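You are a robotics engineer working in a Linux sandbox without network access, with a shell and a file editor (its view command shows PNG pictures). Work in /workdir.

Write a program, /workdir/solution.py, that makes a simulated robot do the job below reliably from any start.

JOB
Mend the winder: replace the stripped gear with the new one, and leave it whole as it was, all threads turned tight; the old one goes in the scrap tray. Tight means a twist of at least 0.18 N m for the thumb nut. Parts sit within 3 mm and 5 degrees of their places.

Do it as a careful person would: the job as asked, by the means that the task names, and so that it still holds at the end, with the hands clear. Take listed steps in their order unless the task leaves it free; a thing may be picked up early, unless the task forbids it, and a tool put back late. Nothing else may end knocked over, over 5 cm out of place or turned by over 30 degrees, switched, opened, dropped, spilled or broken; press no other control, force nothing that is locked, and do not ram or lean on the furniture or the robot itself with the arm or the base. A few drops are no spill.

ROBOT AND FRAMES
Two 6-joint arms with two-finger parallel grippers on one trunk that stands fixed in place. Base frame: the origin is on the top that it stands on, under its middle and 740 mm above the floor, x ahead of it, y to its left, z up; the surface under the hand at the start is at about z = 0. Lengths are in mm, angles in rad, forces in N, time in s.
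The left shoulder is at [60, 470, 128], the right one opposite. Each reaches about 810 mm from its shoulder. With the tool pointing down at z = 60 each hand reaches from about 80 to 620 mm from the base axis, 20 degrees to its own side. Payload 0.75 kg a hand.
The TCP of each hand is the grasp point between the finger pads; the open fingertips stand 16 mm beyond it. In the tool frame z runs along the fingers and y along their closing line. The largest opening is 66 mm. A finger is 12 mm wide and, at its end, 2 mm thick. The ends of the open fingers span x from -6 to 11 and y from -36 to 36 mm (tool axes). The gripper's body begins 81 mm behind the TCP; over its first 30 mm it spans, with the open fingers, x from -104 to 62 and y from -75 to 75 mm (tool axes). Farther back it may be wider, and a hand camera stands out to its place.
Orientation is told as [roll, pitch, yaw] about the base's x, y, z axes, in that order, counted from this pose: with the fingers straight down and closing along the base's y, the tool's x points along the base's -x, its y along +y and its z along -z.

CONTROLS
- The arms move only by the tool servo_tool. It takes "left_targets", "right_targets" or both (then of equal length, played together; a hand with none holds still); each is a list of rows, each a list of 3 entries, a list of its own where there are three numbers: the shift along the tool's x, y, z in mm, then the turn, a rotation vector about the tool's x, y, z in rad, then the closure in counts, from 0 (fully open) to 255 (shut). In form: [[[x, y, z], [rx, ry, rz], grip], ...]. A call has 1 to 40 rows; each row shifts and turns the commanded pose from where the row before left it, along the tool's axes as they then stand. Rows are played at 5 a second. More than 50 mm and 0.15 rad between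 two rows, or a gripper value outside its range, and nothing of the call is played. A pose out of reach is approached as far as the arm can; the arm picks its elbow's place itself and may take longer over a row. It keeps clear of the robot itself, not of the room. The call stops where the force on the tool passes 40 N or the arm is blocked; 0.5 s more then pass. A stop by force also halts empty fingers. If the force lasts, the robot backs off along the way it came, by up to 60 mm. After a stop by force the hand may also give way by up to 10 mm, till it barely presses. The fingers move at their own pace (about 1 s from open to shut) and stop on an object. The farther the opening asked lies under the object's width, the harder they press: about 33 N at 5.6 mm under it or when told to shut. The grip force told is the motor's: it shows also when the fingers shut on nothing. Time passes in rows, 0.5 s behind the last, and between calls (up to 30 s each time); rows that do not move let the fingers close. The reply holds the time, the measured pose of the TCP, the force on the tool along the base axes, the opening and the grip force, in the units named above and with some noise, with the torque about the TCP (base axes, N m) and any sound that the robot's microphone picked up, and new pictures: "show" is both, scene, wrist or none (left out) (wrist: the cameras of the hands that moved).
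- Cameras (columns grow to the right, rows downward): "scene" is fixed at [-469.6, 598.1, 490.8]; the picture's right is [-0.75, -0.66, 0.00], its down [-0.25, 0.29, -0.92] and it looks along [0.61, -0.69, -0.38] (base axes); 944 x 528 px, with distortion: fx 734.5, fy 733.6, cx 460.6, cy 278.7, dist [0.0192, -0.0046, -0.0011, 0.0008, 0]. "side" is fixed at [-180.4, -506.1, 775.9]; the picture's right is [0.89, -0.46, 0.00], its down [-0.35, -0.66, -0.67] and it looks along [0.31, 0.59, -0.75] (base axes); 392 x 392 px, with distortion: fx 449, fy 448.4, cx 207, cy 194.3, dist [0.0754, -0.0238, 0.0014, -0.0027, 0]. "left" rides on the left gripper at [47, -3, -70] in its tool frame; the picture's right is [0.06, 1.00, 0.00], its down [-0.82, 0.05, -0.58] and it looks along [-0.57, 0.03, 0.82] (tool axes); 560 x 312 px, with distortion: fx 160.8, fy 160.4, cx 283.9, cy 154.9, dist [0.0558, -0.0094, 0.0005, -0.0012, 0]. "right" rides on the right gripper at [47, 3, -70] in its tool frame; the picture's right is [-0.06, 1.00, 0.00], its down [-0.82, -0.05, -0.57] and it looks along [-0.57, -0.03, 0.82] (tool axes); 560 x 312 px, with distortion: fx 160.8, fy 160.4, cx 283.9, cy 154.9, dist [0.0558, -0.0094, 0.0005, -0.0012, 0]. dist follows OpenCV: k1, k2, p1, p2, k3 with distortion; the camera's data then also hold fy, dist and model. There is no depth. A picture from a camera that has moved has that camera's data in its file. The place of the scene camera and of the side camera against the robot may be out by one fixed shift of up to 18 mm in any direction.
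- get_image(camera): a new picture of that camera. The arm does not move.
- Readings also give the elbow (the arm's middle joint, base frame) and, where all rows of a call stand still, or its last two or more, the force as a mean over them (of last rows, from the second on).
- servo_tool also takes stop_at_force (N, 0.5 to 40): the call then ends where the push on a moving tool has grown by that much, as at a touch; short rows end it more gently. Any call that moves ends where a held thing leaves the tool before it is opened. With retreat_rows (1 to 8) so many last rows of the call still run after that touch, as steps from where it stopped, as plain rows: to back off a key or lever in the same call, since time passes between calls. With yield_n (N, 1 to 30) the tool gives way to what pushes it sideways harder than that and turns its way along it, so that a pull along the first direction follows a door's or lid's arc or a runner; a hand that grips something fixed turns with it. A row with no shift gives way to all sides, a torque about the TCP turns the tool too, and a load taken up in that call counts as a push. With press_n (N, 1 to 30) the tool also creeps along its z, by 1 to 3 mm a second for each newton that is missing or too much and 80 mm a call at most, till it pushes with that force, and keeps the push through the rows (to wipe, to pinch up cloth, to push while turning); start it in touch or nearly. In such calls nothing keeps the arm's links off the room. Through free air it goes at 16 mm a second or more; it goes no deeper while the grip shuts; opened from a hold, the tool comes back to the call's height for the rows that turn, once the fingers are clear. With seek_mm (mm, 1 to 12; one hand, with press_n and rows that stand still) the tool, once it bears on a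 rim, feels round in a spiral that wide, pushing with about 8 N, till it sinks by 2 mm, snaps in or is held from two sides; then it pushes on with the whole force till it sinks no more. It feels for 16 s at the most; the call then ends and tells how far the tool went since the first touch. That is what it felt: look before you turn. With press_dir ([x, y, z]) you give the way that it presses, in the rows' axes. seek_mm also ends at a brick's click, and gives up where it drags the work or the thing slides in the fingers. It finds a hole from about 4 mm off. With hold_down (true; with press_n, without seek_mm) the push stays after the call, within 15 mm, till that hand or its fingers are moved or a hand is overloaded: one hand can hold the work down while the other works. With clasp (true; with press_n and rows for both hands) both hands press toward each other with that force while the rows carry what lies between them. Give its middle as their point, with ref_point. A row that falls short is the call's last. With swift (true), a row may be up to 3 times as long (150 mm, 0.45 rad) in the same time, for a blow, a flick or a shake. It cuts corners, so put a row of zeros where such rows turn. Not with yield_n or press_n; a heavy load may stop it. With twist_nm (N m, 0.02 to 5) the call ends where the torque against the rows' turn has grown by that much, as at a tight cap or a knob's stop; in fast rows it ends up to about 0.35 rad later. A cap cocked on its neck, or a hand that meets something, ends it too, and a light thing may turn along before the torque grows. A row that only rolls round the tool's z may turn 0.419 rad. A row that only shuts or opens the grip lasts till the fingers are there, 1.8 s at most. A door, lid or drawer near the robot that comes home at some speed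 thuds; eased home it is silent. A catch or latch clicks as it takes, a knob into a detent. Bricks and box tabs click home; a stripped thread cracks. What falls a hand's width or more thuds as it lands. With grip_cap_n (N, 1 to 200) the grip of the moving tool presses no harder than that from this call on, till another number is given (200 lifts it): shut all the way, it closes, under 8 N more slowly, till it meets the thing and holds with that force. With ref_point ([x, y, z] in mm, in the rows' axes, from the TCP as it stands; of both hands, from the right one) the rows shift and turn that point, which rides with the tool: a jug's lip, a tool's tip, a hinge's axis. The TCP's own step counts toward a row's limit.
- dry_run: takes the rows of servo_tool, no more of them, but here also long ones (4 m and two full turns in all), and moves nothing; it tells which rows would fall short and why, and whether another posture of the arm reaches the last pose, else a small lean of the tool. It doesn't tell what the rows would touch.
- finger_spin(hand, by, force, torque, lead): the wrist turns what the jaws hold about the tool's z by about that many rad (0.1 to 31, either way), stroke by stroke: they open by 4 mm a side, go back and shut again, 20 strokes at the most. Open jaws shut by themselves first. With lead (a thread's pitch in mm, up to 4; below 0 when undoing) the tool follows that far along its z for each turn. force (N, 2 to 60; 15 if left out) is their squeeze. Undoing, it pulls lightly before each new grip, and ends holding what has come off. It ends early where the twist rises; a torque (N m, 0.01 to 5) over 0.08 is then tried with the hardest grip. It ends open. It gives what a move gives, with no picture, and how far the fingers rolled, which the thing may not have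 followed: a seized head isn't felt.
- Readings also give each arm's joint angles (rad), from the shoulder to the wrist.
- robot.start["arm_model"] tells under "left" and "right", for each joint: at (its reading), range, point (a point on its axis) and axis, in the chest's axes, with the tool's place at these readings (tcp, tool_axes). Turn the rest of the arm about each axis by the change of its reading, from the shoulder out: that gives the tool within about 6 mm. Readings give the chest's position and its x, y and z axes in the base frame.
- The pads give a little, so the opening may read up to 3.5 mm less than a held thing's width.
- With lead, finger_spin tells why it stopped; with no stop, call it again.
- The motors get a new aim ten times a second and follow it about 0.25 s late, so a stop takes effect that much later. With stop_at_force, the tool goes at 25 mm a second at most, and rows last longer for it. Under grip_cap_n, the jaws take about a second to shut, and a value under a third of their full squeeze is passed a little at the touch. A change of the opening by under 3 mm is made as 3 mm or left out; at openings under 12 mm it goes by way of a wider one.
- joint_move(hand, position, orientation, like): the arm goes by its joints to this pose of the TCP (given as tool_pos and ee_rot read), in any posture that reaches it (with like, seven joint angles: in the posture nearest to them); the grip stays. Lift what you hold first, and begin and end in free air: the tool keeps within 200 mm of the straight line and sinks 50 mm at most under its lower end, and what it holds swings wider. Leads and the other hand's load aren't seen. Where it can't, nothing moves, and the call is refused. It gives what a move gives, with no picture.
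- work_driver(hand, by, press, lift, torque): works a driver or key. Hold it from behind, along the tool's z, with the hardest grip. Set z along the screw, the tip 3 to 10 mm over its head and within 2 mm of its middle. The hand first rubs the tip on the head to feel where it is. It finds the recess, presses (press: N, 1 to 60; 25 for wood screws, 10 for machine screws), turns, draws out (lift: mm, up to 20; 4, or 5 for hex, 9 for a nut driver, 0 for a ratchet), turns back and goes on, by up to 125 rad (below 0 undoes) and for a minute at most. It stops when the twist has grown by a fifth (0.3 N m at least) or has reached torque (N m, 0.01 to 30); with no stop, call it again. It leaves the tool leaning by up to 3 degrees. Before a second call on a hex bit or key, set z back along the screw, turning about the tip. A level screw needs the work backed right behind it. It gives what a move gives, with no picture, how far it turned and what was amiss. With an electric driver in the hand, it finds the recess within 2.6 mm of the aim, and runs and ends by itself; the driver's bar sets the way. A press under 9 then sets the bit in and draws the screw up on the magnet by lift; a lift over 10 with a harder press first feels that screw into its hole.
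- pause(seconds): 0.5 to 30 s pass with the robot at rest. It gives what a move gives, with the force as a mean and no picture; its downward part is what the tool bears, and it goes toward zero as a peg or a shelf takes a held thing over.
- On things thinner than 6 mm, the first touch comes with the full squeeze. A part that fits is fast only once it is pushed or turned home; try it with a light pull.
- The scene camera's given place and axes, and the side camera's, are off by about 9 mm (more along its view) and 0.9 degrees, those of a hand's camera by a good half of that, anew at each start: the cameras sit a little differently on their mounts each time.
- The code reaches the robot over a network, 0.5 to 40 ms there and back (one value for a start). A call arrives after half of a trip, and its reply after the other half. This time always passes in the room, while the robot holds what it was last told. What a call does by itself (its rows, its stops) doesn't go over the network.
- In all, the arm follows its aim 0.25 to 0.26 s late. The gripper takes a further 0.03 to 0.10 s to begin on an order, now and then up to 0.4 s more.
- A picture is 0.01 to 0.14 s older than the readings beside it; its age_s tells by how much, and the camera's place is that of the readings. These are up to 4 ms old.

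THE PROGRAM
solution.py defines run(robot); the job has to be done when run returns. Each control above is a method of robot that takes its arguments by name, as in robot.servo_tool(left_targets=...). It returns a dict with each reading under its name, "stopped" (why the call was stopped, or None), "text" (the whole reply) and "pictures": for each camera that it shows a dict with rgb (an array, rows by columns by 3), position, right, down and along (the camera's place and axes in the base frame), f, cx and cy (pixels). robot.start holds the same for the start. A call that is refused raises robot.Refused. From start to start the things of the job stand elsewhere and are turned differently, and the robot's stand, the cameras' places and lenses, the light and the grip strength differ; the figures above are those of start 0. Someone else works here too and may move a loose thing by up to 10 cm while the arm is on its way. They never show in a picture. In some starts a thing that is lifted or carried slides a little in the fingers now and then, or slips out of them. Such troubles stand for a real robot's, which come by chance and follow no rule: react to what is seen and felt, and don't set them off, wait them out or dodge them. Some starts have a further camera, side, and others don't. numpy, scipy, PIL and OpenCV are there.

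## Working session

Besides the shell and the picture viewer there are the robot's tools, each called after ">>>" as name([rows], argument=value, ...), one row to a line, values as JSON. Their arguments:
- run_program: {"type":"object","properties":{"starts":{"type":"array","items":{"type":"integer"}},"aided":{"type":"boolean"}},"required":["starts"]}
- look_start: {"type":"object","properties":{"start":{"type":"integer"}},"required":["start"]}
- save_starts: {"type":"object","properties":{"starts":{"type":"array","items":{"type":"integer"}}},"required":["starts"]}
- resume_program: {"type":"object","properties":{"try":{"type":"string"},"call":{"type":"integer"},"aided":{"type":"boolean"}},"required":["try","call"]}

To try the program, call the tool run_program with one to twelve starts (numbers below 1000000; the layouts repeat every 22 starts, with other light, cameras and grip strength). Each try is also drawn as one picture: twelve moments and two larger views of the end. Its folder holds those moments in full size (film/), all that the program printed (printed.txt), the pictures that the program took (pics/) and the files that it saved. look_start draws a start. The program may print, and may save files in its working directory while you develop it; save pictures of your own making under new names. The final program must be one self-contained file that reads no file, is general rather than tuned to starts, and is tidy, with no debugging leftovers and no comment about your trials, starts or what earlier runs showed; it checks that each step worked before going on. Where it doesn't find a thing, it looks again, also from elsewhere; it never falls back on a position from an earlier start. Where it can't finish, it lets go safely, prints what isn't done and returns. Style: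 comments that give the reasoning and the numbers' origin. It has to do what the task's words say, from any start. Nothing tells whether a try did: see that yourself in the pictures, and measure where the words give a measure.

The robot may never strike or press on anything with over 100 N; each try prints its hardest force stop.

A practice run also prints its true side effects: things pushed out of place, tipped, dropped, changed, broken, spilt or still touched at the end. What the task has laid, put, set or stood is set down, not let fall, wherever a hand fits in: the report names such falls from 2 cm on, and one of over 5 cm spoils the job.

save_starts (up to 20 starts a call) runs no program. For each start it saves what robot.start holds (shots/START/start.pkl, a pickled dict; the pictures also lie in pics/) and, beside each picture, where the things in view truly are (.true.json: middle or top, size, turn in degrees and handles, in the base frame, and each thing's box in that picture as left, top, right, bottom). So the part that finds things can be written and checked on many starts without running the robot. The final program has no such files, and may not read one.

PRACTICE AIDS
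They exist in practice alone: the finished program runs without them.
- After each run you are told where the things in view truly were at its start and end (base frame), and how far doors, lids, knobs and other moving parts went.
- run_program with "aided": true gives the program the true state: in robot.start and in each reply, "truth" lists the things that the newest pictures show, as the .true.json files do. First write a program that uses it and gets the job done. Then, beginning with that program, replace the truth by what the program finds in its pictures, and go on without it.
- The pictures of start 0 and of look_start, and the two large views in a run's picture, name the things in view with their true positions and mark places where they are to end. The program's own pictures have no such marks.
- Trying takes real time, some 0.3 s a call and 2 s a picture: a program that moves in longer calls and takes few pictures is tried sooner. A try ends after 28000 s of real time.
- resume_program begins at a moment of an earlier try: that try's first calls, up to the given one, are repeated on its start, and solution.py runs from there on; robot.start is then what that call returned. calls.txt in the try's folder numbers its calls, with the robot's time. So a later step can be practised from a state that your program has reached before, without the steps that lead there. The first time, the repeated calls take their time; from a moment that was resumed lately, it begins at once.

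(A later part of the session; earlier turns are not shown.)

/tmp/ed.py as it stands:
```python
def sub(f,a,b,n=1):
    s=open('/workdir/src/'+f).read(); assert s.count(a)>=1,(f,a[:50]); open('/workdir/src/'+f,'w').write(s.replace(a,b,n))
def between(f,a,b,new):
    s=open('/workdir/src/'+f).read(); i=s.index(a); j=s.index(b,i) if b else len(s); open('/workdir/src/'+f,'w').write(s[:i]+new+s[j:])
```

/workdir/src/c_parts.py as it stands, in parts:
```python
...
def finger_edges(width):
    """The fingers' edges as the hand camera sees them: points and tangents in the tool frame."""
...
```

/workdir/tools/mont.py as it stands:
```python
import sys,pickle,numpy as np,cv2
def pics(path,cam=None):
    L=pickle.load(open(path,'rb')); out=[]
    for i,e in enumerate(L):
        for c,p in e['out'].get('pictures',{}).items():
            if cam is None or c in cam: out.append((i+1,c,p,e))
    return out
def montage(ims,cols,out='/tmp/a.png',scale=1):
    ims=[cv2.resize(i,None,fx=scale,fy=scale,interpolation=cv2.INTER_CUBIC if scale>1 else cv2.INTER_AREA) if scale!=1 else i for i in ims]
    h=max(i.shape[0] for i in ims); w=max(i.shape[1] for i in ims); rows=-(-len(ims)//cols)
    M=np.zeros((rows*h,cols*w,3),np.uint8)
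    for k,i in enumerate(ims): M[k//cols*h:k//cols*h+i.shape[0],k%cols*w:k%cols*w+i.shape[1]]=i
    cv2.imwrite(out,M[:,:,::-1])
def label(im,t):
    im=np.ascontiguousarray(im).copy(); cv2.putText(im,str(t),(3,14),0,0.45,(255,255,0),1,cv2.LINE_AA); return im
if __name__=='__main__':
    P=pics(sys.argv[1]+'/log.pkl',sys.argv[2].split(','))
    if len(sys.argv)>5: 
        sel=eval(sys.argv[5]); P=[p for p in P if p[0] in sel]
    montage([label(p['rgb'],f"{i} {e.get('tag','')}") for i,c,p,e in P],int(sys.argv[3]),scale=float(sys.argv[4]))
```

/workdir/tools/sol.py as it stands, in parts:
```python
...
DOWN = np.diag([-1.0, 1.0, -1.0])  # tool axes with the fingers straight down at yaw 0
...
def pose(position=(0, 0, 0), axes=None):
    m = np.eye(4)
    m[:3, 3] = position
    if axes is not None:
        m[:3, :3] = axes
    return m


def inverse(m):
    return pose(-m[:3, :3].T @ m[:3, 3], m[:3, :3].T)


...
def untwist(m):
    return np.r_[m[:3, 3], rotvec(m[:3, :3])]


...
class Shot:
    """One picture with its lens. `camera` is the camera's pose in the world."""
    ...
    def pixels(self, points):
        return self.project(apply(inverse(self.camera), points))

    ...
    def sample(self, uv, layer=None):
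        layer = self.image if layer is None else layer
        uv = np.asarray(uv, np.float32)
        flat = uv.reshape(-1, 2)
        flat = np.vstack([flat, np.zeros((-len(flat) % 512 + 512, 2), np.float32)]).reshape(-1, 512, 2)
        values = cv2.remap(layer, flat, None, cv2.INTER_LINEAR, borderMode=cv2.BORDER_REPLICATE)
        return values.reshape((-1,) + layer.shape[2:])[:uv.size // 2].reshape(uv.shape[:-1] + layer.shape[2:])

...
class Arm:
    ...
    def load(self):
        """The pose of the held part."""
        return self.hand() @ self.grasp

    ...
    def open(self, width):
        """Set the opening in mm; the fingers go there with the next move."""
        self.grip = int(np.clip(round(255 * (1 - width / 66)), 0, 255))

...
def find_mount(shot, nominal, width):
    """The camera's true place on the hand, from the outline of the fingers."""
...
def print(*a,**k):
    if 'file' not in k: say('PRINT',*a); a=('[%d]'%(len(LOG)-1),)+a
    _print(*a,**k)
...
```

```bash
cd /workdir; cat src/j_steps.py; cat tools/dev.py; cat tools/build.sh; cat tools/rebuild.py
```

```text
# ---------------------------------------------------------------- the job

TIGHT = 0.27  # N m beyond what free turning takes: 0.18 is asked for, the rest covers the noise
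THREAD_END = 66  # the nut's foot leaves the thread here, six turns above its seat


class Job(Hands):
    """The steps of the repair. Each can be begun again from whatever a mishap has left."""

    def survey(self):
        scene = self.scene
        if scene.frame.pose is None:
            self.find_winder()
        if scene.leaflet.pose is None and self.ready:
            self.search(scene.leaflet)  # only to keep clear of it; the job can go on without
        for arm in self.arms:
            self.calibrate(arm)
            if arm is self.ready[0]:
                scene.base = arm.ends(arm.state)[0]
        self.need(scene.tray)
        self.need(scene.new_gear)

    def bring_new_gear_near(self):
        """If no arm reaches both the new gear and the stud, pass it on while the table is still empty."""
        gear = self.scene.new_gear
        if self.arm.held is not gear:
            self.need(gear)
            if any(spans(arm, gear, gear.pose) and spans(arm, gear, raised(gear.home, 20)) for arm in self.ready):
                return
        self.hand_over(gear)

    def take_off(self, part):
        if self.arm.held is not part:
            self.need(part)
            if not part.on_shaft(part.pose) and part.pose[2, 3] < 6:
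                return  # it has come to lie on the table by itself
        self.fetch(part)
        self.lay_aside()

    def pick_up(self, part):
        if part is self.scene.nut and part.on_shaft(part.pose):
            self.unscrew()
        else:
            super().pick_up(part)

    def scrap_old_gear(self):
        scene = self.scene
        gear, tray = scene.old_gear, scene.tray

        def spot():
            return choose_turn(scene, self.arm, raised(tray.pose, TRAY_FLOOR))

        self.need(tray)
        self.fetch(gear, raised(tray.pose, TRAY_FLOOR))
        for _ in range(3):  # the tray may be moved meanwhile
            expected = tray.pose
            self.travel(raised(spot(), 70) @ inverse(self.arm.grasp))
            self.sight(tray)
            if apart(expected, tray.pose) < 10:
                break
        self.set_down(spot())
        self.sight(tray)
        if apart(gear.pose, tray.pose) > 25 or gear.pose[2, 3] > tray.pose[2, 3] + TRAY_FLOOR + 6:
            raise Mishap("the stripped gear does not lie in the tray")

    def put_on(self, part):
        """Slip a part over its shaft, turn it as it belongs, and measure that it sits."""
        self.fetch(part, part.home)
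        arm = self.arm
        arm.sounds.clear()
        self.slip_on(choose_turn(self.scene, arm, part.home), part.home[2, 3])
        part.snapped = "snap" in arm.sounds
        if part is self.scene.crank:  # let go, it would lean towards its knob and turn
            self.snap(part)
        for _ in range(2 * bool(part.period)):
            self.look()
            askew = wrap(yaw_of(arm.load()), part.period)
            if abs(askew) < 0.02:
                break
            arm.roll(-askew)
        self.let_go()
        self.check_seat(part, 3)

    def sits(self, part, height):
        """Of the 5 degrees that are allowed, 2 are left for the error of the measurement."""
        return part.pose is not None and part.on_shaft(part.pose) and part.pose[2, 3] < part.home[2, 3] + height \
            and not (part.period and abs(wrap(yaw_of(part.pose), part.period)) > np.radians(3))

    def check_seat(self, part, height):
        if not self.sits(part, height):
            raise Mishap(f"the {part.name} does not sit right")
        if part.snapped or part is self.scene.cover:
            part.pose, part.landmark = part.home @ upright(0, 0, 0, yaw_of(part.pose)), True

    def snap(self, part):
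        """Push harder and harder until a snap is heard. Give up if the pads slide."""
        arm, start = self.arm, self.arm.hand()[2, 3]
        for force in np.arange(8, 60, 2.5):
            if part.snapped or arm.strained() or arm.hand()[2, 3] < start - 7:
                break
            arm.bear_down(force)
            part.snapped = "snap" in arm.sounds

    def push_from_above(self, part):
        """Snap a part home with the shut fingertips, which cannot slide as the pads do."""
        arm, tips = self.arm, (4, 0, 16)
        arm.open(0)
        arm.sounds.clear()
        top = raised(part.home, part.pose[2, 3] - part.home[2, 3] + part.hub_top)[:3, 3]
        goal = hand_at(*top, yaw_of(arm.hand())) @ pose(-np.array(tips))
        arm.move(raised(goal, 25))
        for tries in range(3):
            arm.move(raised(goal, 10), step=8, show=True)
            self.look()
            arm.move(raised(goal, 3), step=3)
            arm.touch(12)
            miss = (apply(arm.hand(), tips) - top) * [1, 1, 0]
            if np.linalg.norm(miss) < 1.3:  # a push off its middle would cock it
                break
            goal = pose(-miss) @ goal
        part.snapped = "snap" in arm.sounds
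        self.snap(part)
        arm.relax()
        arm.move(raised(goal, 15), step=5, learn=False)
        arm.open(part.opening)
        arm.move(raised(goal, 40), step=10, show=True)
        self.sight(part)

    def push_on(self, part):
        """Fit the crank or the cone, which are push fits."""
        if not self.sits(part, 3):
            self.put_on(part)
        if not part.snapped:
            self.push_from_above(part)
        if not part.snapped:
            raise Mishap(f"the {part.name} has not snapped home")
        self.check_seat(part, 2)

    # ------------------------------------------------------------ the thumb nut

    def grip_for_stroke(self, way):
        """Roll the open hand back and grip the nut for a stroke (way 1 undoes). Gives the grasp."""
        arm, nut = self.arm, self.scene.nut
        arm.roll(arm.roll_left(-way), step=0.4, show=True)
        self.sight(nut)
        if not nut.on_shaft(nut.pose):
            raise Mishap("the thumb nut is not on its stud")
        arm.settle(hand_at(0, 0, nut.pose[2, 3] + nut.tips + 16, yaw_of(arm.hand())), (0.8, 1.2, 0.02), tries=4)
        return self.shut_on(nut)

    def comes_along(self):
        """Pull lightly, with about 10 N. Tells whether the gripped nut follows."""
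        arm, before = self.arm, self.arm.hand()
        arm.move(raised(before, 8), step=4, learn=False)
        if arm.hand()[2, 3] > before[2, 3] + 4.5:
            return True
        arm.relax()
        return False

    def unscrew(self):
        arm, nut = self.arm, self.scene.nut
        nut.landmark = False
        for _ in range(16):
            grasp, stroke = self.grip_for_stroke(1), arm.roll_left(1)
            arm.roll(stroke)
            nut.pose = raised(nut.pose, THREAD_PITCH * stroke / (2 * np.pi))
            if nut.pose[2, 3] > THREAD_END - 1.5 and self.comes_along():
                return self.lift(nut, grasp)
            arm.move_fingers(nut.opening)
        raise Mishap("the thumb nut does not come off")

    def start_thread(self):
        """Set the nut on the stud and give it one long stroke, after which it must hold."""
        nut = self.scene.nut
        self.fetch(nut, nut.home)
        arm = self.arm
        hand = hand_at(0, 0, THREAD_END + nut.tips + 16, yaw_of(self.scene.base))
        yaw = yaw_of(hand) + arm.roll_left(1, arm.joints_for(hand)) + yaw_of(arm.load()) - yaw_of(arm.hand())
        self.slip_on(upright(0, 0, THREAD_END, yaw), THREAD_END)
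        stroke = arm.roll_left(-1)
        arm.roll(stroke, twist_nm=0.25)
        if self.comes_along():
            raise Mishap("the thumb nut has not caught the thread")
        nut.pose = nut.last_seen = upright(0, 0, THREAD_END + THREAD_PITCH * stroke / (2 * np.pi))
        arm.held = None
        arm.move_fingers(nut.opening)

    def screw_on(self):
        nut = self.scene.nut
        if self.arm.held is not nut:
            self.need(nut)
        if nut.pose is not None and nut.on_shaft(nut.pose) and nut.pose[2, 3] < THREAD_END - 1:
            self.approach(nut)
        else:
            self.start_thread()
        arm = self.arm
        for _ in range(16):
            self.grip_for_stroke(-1)
            arm.roll(-0.15)
            running = arm.torque[2]
            # A stop by torque comes a quarter of a second late, so the last turns are slow.
            step = 0.08 if nut.pose[2, 3] < nut.home[2, 3] + 1.8 else 0.3
            seated = not arm.roll(arm.roll_left(-1) + 0.4, step, twist_nm=0.15, may_stop=True)
            tight = seated and self.tighten(running)
            arm.move_fingers(nut.opening)
            if seated:
                arm.sync()
            if tight:
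                arm.move(backed(arm.hand(), HOVER), step=15, show=True)
                self.sight(nut)
                return self.check_seat(nut, 2)
        raise Mishap("the thumb nut does not get tight")

    def tighten(self, running):
        """Turn on in small steps, each 0.1 to 0.2 N m against the soft wrist, until the twist is there."""
        for _ in range(15):
            self.arm.roll(-0.015)
            if self.arm.torque[2] - running > TIGHT:
                return True
        return False

    # ------------------------------------------------------------ the whole

    def steps(self):
        scene = self.scene
        steps = [("finding the winder and the parts", self.survey),
                 ("bringing the new gear within reach", self.bring_new_gear_near)]
        steps += [(f"taking the {part.name} off", partial(self.take_off, part)) for part in scene.outer[::-1]]
        return steps + [("putting the stripped gear in the tray", self.scrap_old_gear),
                        ("fitting the new gear", partial(self.put_on, scene.new_gear)),
                        ("fitting the cover", partial(self.put_on, scene.cover)),
                        ("screwing the thumb nut tight", self.screw_on),
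                        ("fitting the crank", partial(self.push_on, scene.crank)),
                        ("fitting the yarn cone", partial(self.push_on, scene.cone)),
                        ("taking the hands away", self.rest)]

    def attempt(self, name, step):
        for tries in range(7):
            try:
                if tries:
                    self.recover()
                return step()
            except (Mishap, self.robot.Refused) as mishap:
                print(f"While {name}: {mishap}.")
        raise Failure("it went wrong too often")

    def give_up(self):
        """Set down what is held and take the hand away, as far as that can still be done."""
        def put_away():
            self.recover()
            if self.arm.held:
                self.lay_aside()

        for action in (put_away, lambda: self.arm.held and self.set_free(), self.rest):
            try:
                action()
            except (Mishap, Failure, self.robot.Refused) as mishap:
                print(f"While giving up: {mishap}.")

    def set_free(self):
        """Let go of a part that cannot be brought to a free place, once something carries it."""
        self.arm.touch(self.arm.load()[2, 3])
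        self.let_go()


def run(robot):
    job = Job(robot)
    steps = job.steps()
    for index, (name, step) in enumerate(steps):
        try:
            job.attempt(name, step)
        except Failure as failure:
            job.give_up()
            print(f"Stopped, as {failure}. Not done: {'; '.join(name for name, _ in steps[index:])}.")
            return
    print("The winder is mended.")


# ======== development harness ========
import pickle, time, sys, io, traceback, gzip
np.set_printoptions(precision=2, suppress=True, linewidth=200)
LOG=[]; RESUME=None; QUIET=[False]; GUARD=False; TRACE=[]; STOP_AFTER=None; JOB=[]
def pack(o):
    o=dict(o)
    if o.get('pictures'): o['pictures']={c:dict(p,rgb=cv2.imencode('.png',p['rgb'])[1]) for c,p in o['pictures'].items()}
    return o
def unpack(o):
    o=dict(o)
    if o.get('pictures'): o['pictures']={c:dict(p,rgb=cv2.imdecode(p['rgb'],1) if p['rgb'].ndim<3 else p['rgb']) for c,p in o['pictures'].items()}
    return o
class Spy:
    def __init__(s,robot):
        s._r=robot; s._old=pickle.load(open('/workdir/runs/%s/log.pkl'%RESUME[0],'rb'))[:RESUME[1]+1] if RESUME else []
        s.start=unpack(s._old[0]['out']) if s._old else robot.start; s.Refused=robot.Refused; s.truth={}; s._see(s.start); LOG.append(dict(name='start',out=pack(s.start),args={})); QUIET[0]=bool(s._old)
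    def _see(s,o):
        for t in o.get('truth',[]): s.truth[t['name']]=dict(t,call=len(LOG))
    def __getattr__(s,n):
        def f(*a,**k):
            i=len(LOG)
            if i<len(s._old):
                e=s._old[i]; o=unpack(e['out']); assert e['name']==n,('replay',i,n,e['name'])
                for h in('left_targets','right_targets'):
                    if h in k:
                        d=np.abs(np.sum([r[0] for r in k[h]],0)-np.sum([r[0] for r in e['args'][h]],0)).max()
                        if d>.3: TRACE.append('replay differs %d %.1f'%(i,d))
            else:
                QUIET[0]=False
                try: o=getattr(s._r,n)(*a,**k)
                except s.Refused as e: say('REFUSED',n,e); raise
            s._see(o); LOG.append(dict(name=n,args=k,out=pack(o)))
            for l in o['text'].split('\n'):
                if l and not l.startswith(('t:','left','right','chest','taken','stops so far')): say('  >',l[:300])
            return o
        return f
def say(*a):
    b=io.StringIO(); print(f'[{len(LOG)-1}]',*a,file=b,end=''); TRACE.append(b.getvalue())
def note(**k): LOG[-1].setdefault('notes',[]).append(k)
def brief(m): return 'None' if m is None else '%s yaw %.1f tilt %.1f'%(m[:3,3].round(1),np.degrees(yaw_of(m)),np.degrees(tilt_of(m)))
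NAMES={'cover':'gear cover'}
def truth_of(thing):
    j=JOB[0]; T=j.robot.truth; t=T.get(NAMES.get(thing.name,thing.name))
    if not t or t['call']!=len(LOG)-1 or 'centre' not in t: return ''
    if len(JOB)<2: JOB.append(np.r_[[x for x in LOG[0]['out']['truth'] if x['name']=='thumb nut'][0]['centre'][:2],0])
    return '| TRUE %s yaw %.0f tilt %.0f z %s'%(np.array(t['centre'])-JOB[1],wrap(t['yaw']+90,360),t['tilt'],t['foot_top_z'])
def wrapm(cls,name,after=None,before=None):
    f=getattr(cls,name) if cls else globals()[name]
    def g(*a,**k):
        if before: before(*a,**k)
        t0=time.process_time(); r=f(*a,**k); CPU[name]=CPU.get(name,0)+time.process_time()-t0
        if after: after(r,*a,**k)
        return r
    if cls: setattr(cls,name,g)
    else: globals()[name]=g
CPU={}; FIT=[None]; H0=[None]
def _al(r,*a,**k): FIT[0]=r
wrapm(None,'align',_al); wrapm(None,'align_thing',_al)
def _fb(s,arm,*a,**k): H0[0]=arm.hand(); FIT[0]=None
def _fa(r,s,arm,shot,**k):
    h=arm.hand(); f=FIT[0]
    say('fix',arm.side[0],r,'%.2f/%d'%(f.match,f.count) if f else '-','hand',h[:3,3].round(1),'yaw %.2f'%yaw_of(h),'moved',(h[:3,3]-H0[0][:3,3]).round(1),'%.1fdeg'%np.degrees(np.linalg.norm(untwist(inverse(h)@H0[0])[3:])))
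    note(camera=shot.camera,hand=h,mount=arm.mount,width=arm.width,side=arm.side,poses={t.name:t.pose for t in s.known()},marks=[t.name for t in s.known() if t.landmark],held=arm.held and arm.held.name,grasp=arm.grasp,base=s.base)
wrapm(Scene,'fix',_fa,_fb)
FITS=[]
wrapm(Scene,'fit',lambda r,*a:FITS.append(r))
def _loc(r,s,arm,shot,t):
    f=max(FITS,key=lambda f:f.match,default=None)
    say('  track',t.name,r,' '.join('%.2f/%d'%(x.match,x.count) for x in FITS),brief(t.pose if r else f and f.pose),truth_of(t))
    if f: note(track=t.name,pose=f.pose,ok=r)
wrapm(Scene,'locate',_loc,lambda *a:FITS.clear())
wrapm(View,'find',lambda r,s,t,f:say('  find',t.name,[('%.2f'%v,w[:3,3].round().tolist(),round(np.degrees(tilt_of(w)))) for v,w in r[:4]]))
wrapm(Scene,'check_grasp',lambda r,s,arm,shot:(say('  grasp',arm.held.name,'%.2f'%FIT[0].match,'in hand',arm.grasp[:3,3].round(1),'lean',np.degrees(arm.grasp[:2,2]).round(1),'w',arm.width,'load',brief(arm.load()),truth_of(arm.held)),note(track=arm.held.name,pose=arm.load(),ok=True)))
def st(arm): return 'hand %s yaw %.2f w %.1f F %s Tz %.2f'%(arm.hand()[:3,3].round(1),yaw_of(arm.hand()),arm.width,arm.force,arm.torque[2])+(' load %s'%arm.load()[:3,3].round(1) if arm.held else '')
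wrapm(Arm,'settle',lambda r,s,g,*a,**k:say('settle %.1f'%r,st(s)))
wrapm(Arm,'move',lambda r,s,*g,**k:say('move',len(g),'miss',(s.hand()[:3,3]-g[-1][:3,3]).round(1),st(s)))
wrapm(Arm,'roll',lambda r,s,a,*b,**k:say('roll %.2f'%a,r,st(s)))
wrapm(Arm,'bear_down',lambda r,s,a:say('bear',a,st(s))); wrapm(Arm,'touch',lambda r,s,a:say('touch %.1f'%a,st(s)))
wrapm(Arm,'move_fingers',lambda r,s,a,**k:say('fingers',a,'gf',s.reply[s.side+'_grasp_force'],st(s)))
for n in('choose_grip','choose_route','choose_viewpoint','choose_turn'): wrapm(None,n)
wrapm(None,'choose_spot',lambda r,s,arms,p,*a:say('spot',p.name,brief(r)))
wrapm(Arm,'seek',lambda r,s:say('seek',st(s)))
wrapm(Arm,'sync',lambda r,s:say('sync',st(s)))
wrapm(Arm,'relax',lambda r,s:say('relax',st(s)))
wrapm(None,'find_mount',lambda r,s,nom,w:say('mount',r[0][:3,3],'%.2f'%r[1]))
class Enough(BaseException): pass
def _step(s,name,step):
    say('=====',name,'t=%.0f'%s.arm.reply['t'])
    if STOP_AFTER and name.startswith(STOP_AFTER): raise Enough
wrapm(Job,'attempt',None,_step)
wrapm(Job,'__init__',None,lambda s,r:JOB.append(s))
_print=print
def print(*a,**k):
    if 'file' not in k: say('PRINT',*a); a=('[%d]'%(len(LOG)-1),)+a
    _print(*a,**k)
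_run=run
def run(robot):
    try: (globals().get('main') or _run)(Spy(robot))
    except Enough: pass
    except Exception: print(traceback.format_exc()[-1500:])
    finally:
        say('cpu',{k:round(v,1) for k,v in CPU.items()}); say('band',[a.band.round(3).tolist() for a in JOB[0].arms] if JOB else '')
        pickle.dump(LOG,open('log.pkl','wb')); open('trace.txt','w').write('\n'.join(TRACE)+'\n')
#!/bin/sh
# build.sh [experiment]  -> solution.py
cd /workdir; cat src/*.py > solution.py
if [ -n "$1" ]; then cat tools/dev.py "$1" >> solution.py; fi
cp solution.py tools/sol.py; python3 -m py_compile solution.py
# state of a run at a call, for offline planning checks
from show import *
class Fake:
    def __init__(s,st): s.start=dict(st,pictures={c:unpack(p) for c,p in st['pictures'].items()})
def state(run,i):
    L=loadlog(run); sc=Scene(); T={t.name:t for t in sc.things}; rb=Fake(L[0]['out'])
    n=[x for e in L[:i+1] for x in e.get('notes',[]) if 'camera' in x][-1]
    sc.base=n['base']
    for k,p in n['poses'].items(): T[k].pose=T[k].last_seen=p; T[k].landmark=k in n['marks']
    arms=[Arm(rb,s) for s in('left','right')]
    for a in arms:
        a.base=sc.base; a.read([e['out'] for e in L[:i+1] if 'left_tool_pos' in e['out']][-1])
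    return L,sc,arms
```

```bash
cd /workdir/tools; cat lib.py show.py ed.py; ls; cat > mnt.py <<'E'
import pickle,sys
from sol import *
import numpy as np
np.set_printoptions(precision=1,suppress=True,linewidth=200)
for k in range(40):
    st=pickle.load(open(f'/workdir/shots/{k}/start.pkl','rb'))
    out=[]
    for side in('left','right'):
        turn=Rotation.from_euler('xyz',st[side+'_ee_rot']).as_matrix()
        rd=pose(st[side+'_tool_pos'],turn@DOWN)
        sh=Shot(st['pictures'][side]); nom=inverse(rd)@sh.told
        m,match=find_mount(sh,nom,st[side+'_gripper_width'])
        out.append('%s nom %s d %s rot %s %.2f f %.1f'%(side[0],nom[:3,3],m[:3,3]-nom[:3,3],np.degrees(untwist(inverse(nom)@m)[3:]),match,sh.focal[0]))
    sys.stdout.write(f'{k} '+' | '.join(out)+'\n')
E
cd /workdir; tools/build.sh; cd tools; python3 mnt.py
```

```text
import sys,glob,pickle,numpy as np
exec(''.join(open(f).read() for f in sorted(glob.glob('/workdir/src/*.py'))))
np.set_printoptions(precision=2, suppress=True, linewidth=200)
def loadlog(r): return pickle.load(open(glob.glob('/workdir/runs/%s*/log.pkl'%r)[0],'rb'))
# show.py RUN calls cols scale [crop x0,y0,x1,y1] [raw]: pictures with model outlines
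from lib import *
from mont import montage,label
def unpack(p): return dict(p,rgb=cv2.imdecode(p['rgb'],1) if p['rgb'].ndim<3 else p['rgb'])
def shot_of(L,i):
    e=L[i]; n=[x for x in e.get('notes',[]) if 'camera' in x]
    side=n[-1]['side'] if n else list(e['out']['pictures'])[0]
    s=Shot(unpack(e['out']['pictures'][side]))
    if n: s.camera=n[-1]['camera']
    return s,(n[-1] if n else None)
if __name__=='__main__':
    L=loadlog(sys.argv[1]); sc=Scene(); T={t.name:t for t in sc.things}; k=float(sys.argv[4]); ims=[]
    crop=eval(sys.argv[5]) if len(sys.argv)>5 and sys.argv[5]!='-' else (0,0,560,312); raw=len(sys.argv)>6
    for i in eval(sys.argv[2]):
        if not L[i]['out'].get('pictures'): continue
        s,n=shot_of(L,i); im=s.image
        if raw and sys.argv[6]=='g': im=255*(im/255)**.55
        im=cv2.resize(im.astype(np.uint8),None,fx=k,fy=k,interpolation=cv2.INTER_CUBIC)
        def draw(bodies,col):
            p,t,w=outline(s,bodies,[(finger_solids(n['width']),n['hand'])])
            for u in s.pixels(p): cv2.circle(im,(int((u[0]+.5)*k),int((u[1]+.5)*k)),1 if k>1.4 else 0,col,-1)
        if n and not (raw and sys.argv[6]=='raw'):
            tr={x['track']:x for x in L[i]['notes'] if 'track' in x}
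            draw([(T[m].solids,p) for m,p in n['poses'].items() if p is not None and m not in tr],(0,255,0))
            for m,x in tr.items(): draw([(T[m].solids,x['pose'])],(255,0,255) if x['ok'] else (255,0,0))
        ims.append(label(im[int(crop[1]*k):int(crop[3]*k),int(crop[0]*k):int(crop[2]*k)],i))
    montage(ims,int(sys.argv[3]))
def _p(f): return '/workdir/src/'+f+('' if f.endswith('.py') else '.py')
def sub(f,a,b,n=1):
    s=open(_p(f)).read(); assert s.count(a)>=1,(f,a[:50]); open(_p(f),'w').write(s.replace(a,b,n))
def between(f,a,b,new):
    s=open(_p(f)).read(); i=s.index(a); j=s.index(b,i) if b else len(s); open(_p(f),'w').write(s[:i]+new+s[j:])
an1.py
an2.py
an3.py
build.sh
bundle.py
cal1.py
cal2.py
cal3.py
cal4.py
cal5.py
cal6.py
cal7.py
dev.py
ed.py
exp_head.py
f1.py
fitm.py
g1.py
geo.py
hue.py
k1.py
k2.py
kin.py
lay.py
lib.py
m1.py
mont.py
r1.py
rebuild.py
refit.py
s1.py
show.py
sol.py
stiff.py
t.py
t2.py
tr.sh
v1.py
v2.py
v3.py
x_head.py
zoom.py
0 l nom [ 47.1  -2.5 -70. ] d [ 2.9 -1.9 -2.2] rot [ 0.1  0.4 -0. ] 1.00 f 160.8 | r nom [ 47.6   3.4 -70.2] d [11.2 -0.7 -6.3] rot [ 0.2 -0.1  0.5] 0.98 f 160.8
1 l nom [ 47.2  -2.9 -70.1] d [-4.   0.4 -0.4] rot [-0.2  0.4 -0.2] 1.00 f 160.8 | r nom [ 45.2   2.3 -67.3] d [ 8.3  2.7 -1.3] rot [-0.1 -0.3  0.9] 0.76 f 160.8
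2 l nom [ 47.5  -2.8 -70.1] d [-3.1  0.2  2.2] rot [-0.1 -0.  -0.1] 1.00 f 160.8 | r nom [ 47.1   2.9 -70.3] d [ 1.6 -2.9 18.2] rot [-0.2 -0.4  0.1] 0.88 f 160.8
3 l nom [ 47.4  -2.8 -70.2] d [-7.1 -2.8  3.7] rot [ 0.3  0.1 -0.1] 1.00 f 160.8 | r nom [ 47.5   2.4 -70.2] d [-5.7  2.5 18.3] rot [-0.4 -0.3  0.4] 0.90 f 160.8
4 l nom [ 47.3  -3.  -70.2] d [-7.   1.   1.3] rot [0.1 0.3 0.4] 0.97 f 160.8 | r nom [ 47.7   2.1 -70.4] d [ 3.3  0.7 -0.7] rot [ 0.2 -0.2  0.1] 0.98 f 160.8
5 l nom [ 47.2  -2.7 -70. ] d [ 6.6 -5.8 -0.8] rot [0.2 0.1 0.3] 0.97 f 160.8 | r nom [ 47.8   2.5 -69.6] d [-9.4 -0.1  2.2] rot [ 0.2 -0.3 -0.3] 0.93 f 160.8
6 l nom [ 47.1  -2.8 -70. ] d [ 6.2  0.3 -3.3] rot [0.1 0.2 0.3] 0.97 f 160.8 | r nom [ 47.    2.7 -70.4] d [10.1 -1.4 -4.9] rot [-0.3 -0.1 -0.1] 0.98 f 160.8
7 l nom [ 47.3  -2.7 -70.1] d [ 0.4  3.8 -0.5] rot [-0.1  0.2 -0.3] 1.00 f 160.8 | r nom [ 47.8   3.  -70.2] d [-2.  -2.8  4.1] rot [ 0.1 -0.2  0.2] 0.98 f 160.8
8 l nom [ 49.4  -2.7 -68.4] d [ -2.8  -3.7 -10.8] rot [ 0.1  0.1 -0.2] 0.95 f 160.8 | r nom [ 47.7   3.1 -70.4] d [-0.4 -0.8  3.6] rot [-0.4 -0.1  0.4] 0.98 f 160.8
9 l nom [ 47.5  -2.9 -69.9] d [ 0.7  2.  -4. ] rot [-0.1  0.2 -0.3] 1.00 f 160.8 | r nom [ 46.9   2.8 -70.1] d [-1.6  1.8  0.7] rot [-0.   0.1  0.2] 1.00 f 160.8
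10 l nom [ 46.8  -2.7 -70. ] d [ 2.9 -1.9 -1.9] rot [0.1 0.4 0.4] 0.98 f 160.8 | r nom [ 47.1   2.9 -70.2] d [2.3 1.6 5.3] rot [-0.2 -0.1  0.4] 1.00 f 160.8
11 l nom [ 47.5  -3.  -69.8] d [  4.2  -9.3 -11.9] rot [ 0.  -0.1  0.2] 1.00 f 160.8 | r nom [ 47.1   2.3 -70.1] d [-2.  -0.3  0.5] rot [ 0.  -0.1  0.1] 0.97 f 160.8
12 l nom [ 47.1  -2.9 -69.9] d [ 5.9 -2.1 -9. ] rot [0.  0.1 0.2] 0.91 f 160.8 | r nom [ 46.9   2.9 -70.3] d [ 2.1  2.6 -3.1] rot [ 0.   0.1 -0.2] 1.00 f 160.8
13 l nom [ 46.8  -2.7 -70. ] d [-1.1 -0.   0.9] rot [ 0.3  0.1 -0.2] 0.93 f 160.8 | r nom [ 46.9   2.7 -70.2] d [-3.7  1.7  4.8] rot [-0.1 -0.3  0.3] 1.00 f 160.8
14 l nom [ 47.4  -2.9 -69.8] d [-0.8 -1.4 -0. ] rot [-0.1 -0.1  0.1] 0.97 f 160.8 | r nom [ 47.2   2.5 -70.5] d [ 2.4 -1.7 -4.3] rot [ 0.1  0.  -0.3] 1.00 f 160.8
15 l nom [ 47.5  -3.1 -70.1] d [ 5.2  0.9 -7.7] rot [ 0.   0.2 -0.1] 0.97 f 160.8 | r nom [ 47.    2.4 -70.5] d [ 3.2 -1.7  9.9] rot [ 0.1 -0.2 -0.1] 1.00 f 160.8
16 l nom [ 47.5  -3.  -70. ] d [-1.6  4.3 10. ] rot [-0.3  0.2 -0.4] 1.00 f 160.8 | r nom [ 47.5   2.7 -70.3] d [-4. -1.  0.] rot [-0.1  0.1 -0.2] 1.00 f 160.8
17 l nom [ 47.2  -2.9 -70.1] d [-8.9  3.1  8. ] rot [-0.1  0.2 -0.1] 0.98 f 160.8 | r nom [ 46.7   2.8 -70.1] d [ 1.4  1.4 -1. ] rot [-0.  -0.2  0.3] 0.98 f 160.8
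18 l nom [ 47.2  -2.9 -69.9] d [-10.5   3.3  10.2] rot [0.1 0.2 0.1] 0.97 f 160.8 | r nom [ 47.4   3.1 -70. ] d [-1.4 -0.1 -6.4] rot [-0.2 -0.  -0. ] 1.00 f 160.8
19 l nom [ 47.4  -2.9 -70.1] d [-1.3  0.9 -4.4] rot [0.3 0.1 0.4] 0.97 f 160.8 | r nom [ 47.4   2.2 -70.2] d [ 0.8  2.  -1.1] rot [ 0.1 -0.2 -0.5] 0.98 f 160.8
20 l nom [ 47.3  -2.6 -69.8] d [ 3.8 -3.1 -6.3] rot [0.1 0.3 0.1] 1.00 f 160.8 | r nom [ 46.9   2.8 -70.2] d [-3.8 -3.3  0.3] rot [ 0.2 -0.2 -0.6] 1.00 f 160.8
21 l nom [ 47.5  -3.1 -69.9] d [-5.2  3.3  8.9] rot [ 0.4  0.3 -0.5] 1.00 f 160.8 | r nom [ 46.6   2.6 -70.5] d [ 6.3  5.9 -8.5] rot [-0.1 -0.   0. ] 0.98 f 160.8
22 l nom [ 47.5  -3.  -70.1] d [-7.5 -4.9  0. ] rot [-0.   0.1 -0.8] 0.97 f 160.8 | r nom [ 47.7   2.3 -70.2] d [-0.  -1.8  1.6] rot [ 0.3  0.1 -0.2] 0.97 f 160.8
23 l nom [ 47.2  -2.7 -70.2] d [-2.1  2.2 -4. ] rot [-0.2  0.3  0.3] 0.95 f 160.8 | r nom [ 47.1   3.5 -70.1] d [-5.4 -1.9  1.9] rot [-0.   0.  -0.3] 0.98 f 160.8
24 l nom [ 47.3  -2.9 -69.8] d [1.2 5.1 5.5] rot [-0.2  0.2 -0. ] 0.98 f 160.8 | r nom [ 47.6   2.4 -70.5] d [ 2.   0.1 -5.8] rot [0.4 0.  0.4] 0.97 f 160.8
25 l nom [ 47.1  -3.  -70. ] d [ 0.5  7.  -1.3] rot [-0.1  0.3 -0.4] 0.97 f 160.8 | r nom [ 46.9   2.5 -70.2] d [ 2.   1.8 -3.6] rot [0.3 0.2 0.1] 0.98 f 160.8
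26 l nom [ 47.2  -2.8 -70.2] d [5.1 3.6 3.4] rot [0.1 0.2 0.6] 1.00 f 160.8 | r nom [ 47.1   3.6 -70.2] d [-2.1 -6.9  3.1] rot [-0.1 -0.1  0.3] 0.98 f 160.8
27 l nom [ 47.4  -2.6 -70.1] d [-0.1 -1.3  8.8] rot [0.4 0.2 0.1] 0.98 f 160.8 | r nom [ 47.6   2.7 -70.4] d [-0.5 -0.7  1.3] rot [-0.2  0.2  0.3] 0.98 f 160.8
28 l nom [ 47.5  -3.1 -70. ] d [ 6.1  2.1 -3.1] rot [-0.1  0.2  0.5] 0.95 f 160.8 | r nom [ 46.9   2.4 -70.4] d [ 0.8  1.9 -3.6] rot [-0.2  0.  -0.1] 1.00 f 160.8
29 l nom [ 47.2  -3.1 -70. ] d [ 4.8  2.7 -6.2] rot [-0.4 -0.  -0.1] 0.97 f 160.8 | r nom [ 46.8   2.4 -70.3] d [-4.4  1.  14. ] rot [-0.4 -0.2  0.4] 0.90 f 160.8
30 l nom [ 47.1  -2.5 -69.8] d [-4.1  0.6  0.6] rot [-0.   0.5  0.4] 1.00 f 160.8 | r nom [ 47.5   3.3 -70.3] d [-2.2  2.4  1.3] rot [ 0.2 -0.  -0.1] 0.95 f 160.8
31 l nom [ 47.2  -2.8 -70.2] d [-0.5  1.4 -8.5] rot [ 0.2  0.2 -0.3] 1.00 f 160.8 | r nom [ 47.8   2.6 -70.4] d [-1.3  3.3  3.7] rot [ 0.2 -0.1 -0.1] 1.00 f 160.8
32 l nom [ 47.1  -2.9 -70. ] d [ 4.2 -6.7 -3. ] rot [-0.  -0.1 -0.1] 1.00 f 160.8 | r nom [ 47.    3.1 -70.3] d [-5.9  4.4 18.3] rot [ 0.  -0.3 -0.1] 0.90 f 160.8
33 l nom [ 47.8  -2.6 -70. ] d [-1.1  3.  -3. ] rot [-0.2  0.3 -0.5] 1.00 f 160.8 | r nom [ 47.7   3.  -70.4] d [-8.   1.2  7.1] rot [-0.3  0.1  0.5] 1.00 f 160.8
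34 l nom [ 47.1  -3.2 -70. ] d [-5.9  5.8 -1.3] rot [-0.1  0.4  0. ] 0.98 f 160.8 | r nom [ 47.3   3.4 -70.4] d [-1.5 -2.6  6.1] rot [-0.2 -0.3 -0.1] 0.95 f 160.8
35 l nom [ 47.5  -3.1 -69.8] d [ 4.7 -3.4  2.6] rot [-0.3  0.2 -0.1] 0.98 f 160.8 | r nom [ 47.5   2.3 -70.2] d [-6.9 -2.7  7.4] rot [ 0.2  0.  -0.2] 1.00 f 160.8
36 l nom [ 47.1  -2.9 -70.1] d [ 0.6 -2.1  1.3] rot [-0.  -0.  -0.1] 0.90 f 160.8 | r nom [ 46.9   3.1 -70. ] d [-1.7 -3.   6.9] rot [-0.  -0.3  0. ] 0.97 f 160.8
37 l nom [ 47.2  -2.7 -70. ] d [-1.7  2.1  5.3] rot [ 0.2  0.4 -0. ] 0.95 f 160.8 | r nom [ 47.1   2.7 -70.3] d [-1.3 -1.   9.1] rot [-0.  -0.2 -0. ] 0.95 f 160.8
38 l nom [ 47.3  -2.9 -69.9] d [-7.3 -1.2  6.2] rot [-0.2  0.1 -0.4] 0.98 f 160.8 | r nom [ 47.5   3.  -70.2] d [ 2.6 -1.5 -6.3] rot [-0.   0.3 -0.6] 1.00 f 160.8
39 l nom [ 47.1  -2.6 -70. ] d [ 4.   4.6 -4.3] rot [-0.2  0.2  0.1] 0.98 f 160.8 | r nom [ 47.4   3.1 -70.5] d [ 5.5  8.1 -4.3] rot [ 0.3 -0.   0.3] 0.98 f 160.8
```

```bash
cd /workdir/tools; cat > mnt2.py <<'E'
from lib import *
from mont import montage,label
ims=[]
for k,side in eval(sys.argv[1]):
    st=pickle.load(open(f'/workdir/shots/{k}/start.pkl','rb'))
    turn=Rotation.from_euler('xyz',st[side+'_ee_rot']).as_matrix()
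    rd=pose(st[side+'_tool_pos'],turn@DOWN)
    sh=Shot(st['pictures'][side]); nom=inverse(rd)@sh.told
    m,match=find_mount(sh,nom,st[side+'_gripper_width'])
    K=2
    im=cv2.resize((255*(sh.image/255)**.6).astype(np.uint8),None,fx=K,fy=K,interpolation=cv2.INTER_CUBIC)
    sh.camera=m
    for u in sh.pixels(finger_edges(st[side+'_gripper_width'])[0]): cv2.circle(im,(int((u[0]+.5)*K),int((u[1]+.5)*K)),1,(0,255,0),-1)
    ims.append(label(im[200:,240:900],f'{k}{side[0]} {match:.2f}'))
montage(ims,2)
E
python3 mnt2.py "[(3,'right'),(32,'right'),(1,'right'),(9,'right')]"
```

```text
(no output)
```

View /tmp/a.png

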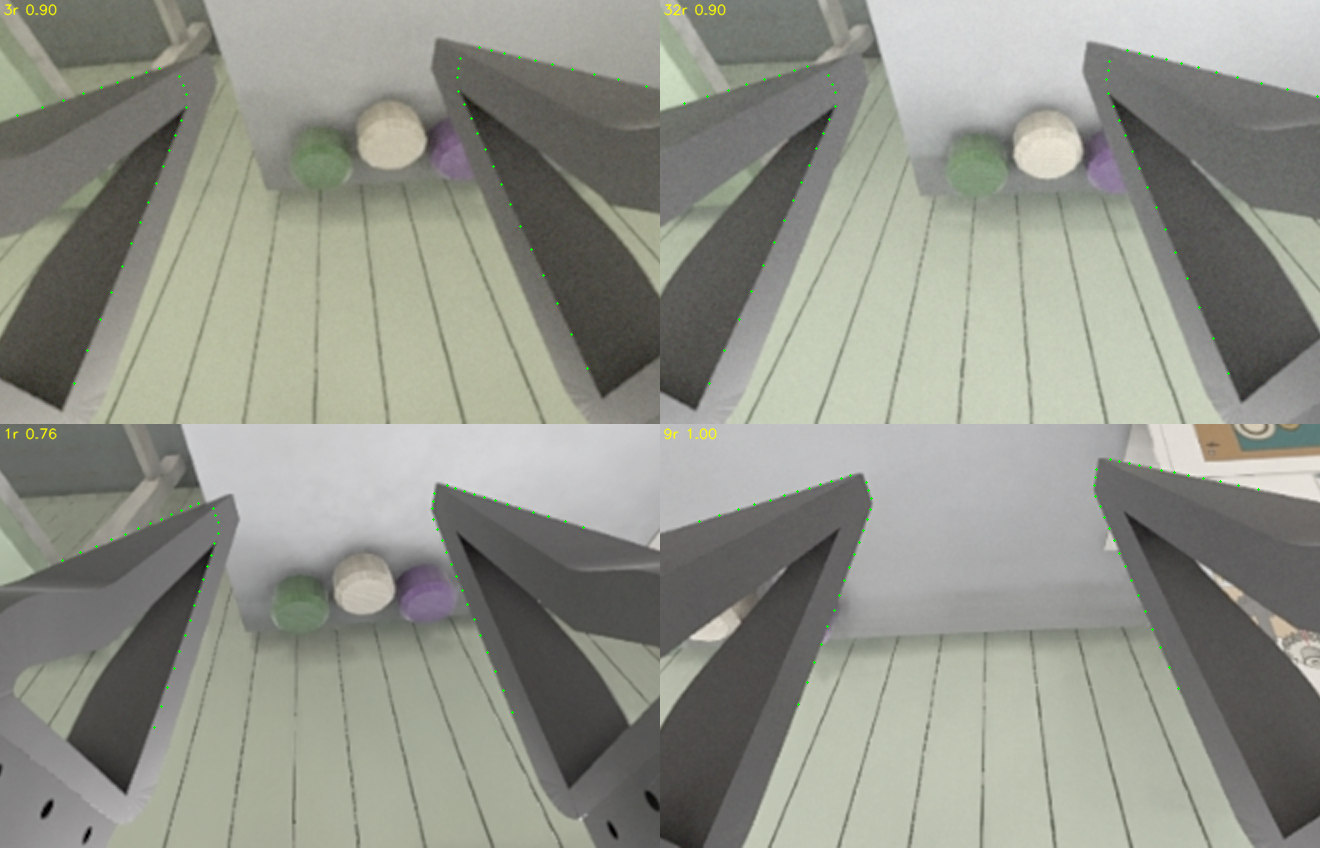

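```bash
cd /workdir/tools; cat > mnt3.py <<'E'
from lib import *
# back-project the window's edge onto the inner face for good mounts
rows={-1:[],1:[]}
obs={-1:[],1:[]}
for k in range(40):
  st=pickle.load(open(f'/workdir/shots/{k}/start.pkl','rb'))
  for side in('left','right'):
    turn=Rotation.from_euler('xyz',st[side+'_ee_rot']).as_matrix()
    rd=pose(st[side+'_tool_pos'],turn@DOWN)
    sh=Shot(st['pictures'][side]); nom=inverse(rd)@sh.told; w=st[side+'_gripper_width']
    m,match=find_mount(sh,nom,w)
    if match<.97: continue
    sh.camera=m; g=np.log(sh.image.mean(2)+10)
    for s in(-1,1):
        r=[]
        for up in (12,16,20,28,36,44):
            dx=np.arange(1,8,.05)
            P=np.c_[-0.9-0.363*up+dx,0*dx+s*(w/2+.1*up),0*dx+16-up]
            v=sh.sample(sh.pixels(P),g); d=v[8:]-v[:-8]; i=d.argmin(); r.append(dx[i+4])
        rows[s].append(r+[m[0,3],m[1,3]])
for s in rows:
    a=np.array(rows[s]); print(s,len(a),np.median(a,0),np.percentile(a,90,0)-np.percentile(a,10,0))
E
python3 mnt3.py
```

```text
-1 50 [ 1.2   1.2   1.2   1.2   1.25  1.5  47.51  1.12] [ 4.24  4.75  5.26  3.82  4.34  5.62 11.01  9.2 ]
1 50 [ 1.2   1.2   1.2   1.2   1.2   1.2  47.51  1.12] [ 1.48  2.53  4.08  4.56  5.32  5.76 11.01  9.2 ]
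```

```bash
cd /workdir/tools; sed -i 's/np.arange(1,8,.05)/np.arange(2.5,10,.05)/' mnt3.py; python3 mnt3.py
```

```text
-1 50 [ 6.6   6.77  9.75  9.75  9.75  9.75 47.51  1.12] [ 5.98  5.47  0.05  0.    0.05  0.41 11.01  9.2 ]
1 50 [ 6.97  7.65  9.75  9.75  9.75  9.75 47.51  1.12] [ 5.31  4.53  0.05  0.05  0.38  2.83 11.01  9.2 ]
```

```bash
cd /workdir/tools; sed -i 's/dx=np.arange(2.5,10,.05)/dx=np.arange(-2,6,.05)/; s/P=np.c_\[-0.9-0.363\*up+dx,0\*dx+s\*(w\/2+.1\*up),0\*dx+16-up\]/P=np.c_[9+.197*up+0*dx,s*(w\/2+.1*up+dx),0*dx+16-up]/; s/(12,16,20,28,36,44)/(8,10,12,16,20,28,36,44)/' mnt3.py; python3 mnt3.py
```

```text
-1 50 [ 0.35  0.48  1.28  1.78  2.5   1.5   1.58  1.9  47.51  1.12] [ 3.87  5.31  4.28  4.71  6.86  5.22  5.65  6.28 11.01  9.2 ]
1 50 [-0.42  1.23  1.85  2.88  3.08  3.1   2.33  2.33 47.51  1.12] [ 3.75  4.36  5.22  6.36  6.58  6.17  6.5   6.21 11.01  9.2 ]
```

```bash
cd /workdir/tools; cat > mnt3.py <<'E'
from lib import *
from scipy.optimize import least_squares
obs=[]
for k in range(40):
  st=pickle.load(open(f'/workdir/shots/{k}/start.pkl','rb'))
  for side in('left','right'):
    turn=Rotation.from_euler('xyz',st[side+'_ee_rot']).as_matrix()
    rd=pose(st[side+'_tool_pos'],turn@DOWN)
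    sh=Shot(st['pictures'][side]); nom=inverse(rd)@sh.told; w=st[side+'_gripper_width']
    m,match=find_mount(sh,nom,w)
    if match<.97: continue
    sh.camera=m; g=np.log(sh.image.mean(2)+10)
    for s in(-1,1):
        pts=[]
        for up in (20,28,36,44,50):
            u=sh.pixels(np.array([[-0.9-0.363*up,s*(w/2+.1*up),16-up]]))[0]
            dx=np.arange(3.5,30,.1); P=u+np.c_[s*dx,0*dx]
            v=sh.sample(P,g); d=v[20:]-v[:-20]; i=d.argmin(); pts.append(P[i+10])
        obs.append((sh,s,w,np.array(pts)))
def res(p):
    r=[]
    for sh,s,w,pts in obs:
        up=np.array([5,60.]); up=np.linspace(0,70,36)
        uv=sh.pixels(np.c_[p[0]+p[1]*up,s*(w/2+p[2]+p[3]*up),16-up])
        r.append(s*(pts[:,0]-np.interp(pts[:,1],uv[:,1],uv[:,0])))
    return np.r_[np.concatenate(r),.01*(p-[9,.197,0,.1])]
f=least_squares(res,np.array([9,.197,0,.1]),loss='cauchy'); r=res(f.x)[:-4].reshape(-1,5)
print(f.x.round(3).tolist(),np.median(np.abs(r),0),np.percentile(np.abs(r),90,0))
E
python3 mnt3.py
```

```text
[8.708, -0.359, 0.418, 0.095] [0.3  0.25 0.3  0.31 0.28] [0.59 0.56 0.63 0.77 0.89]
```

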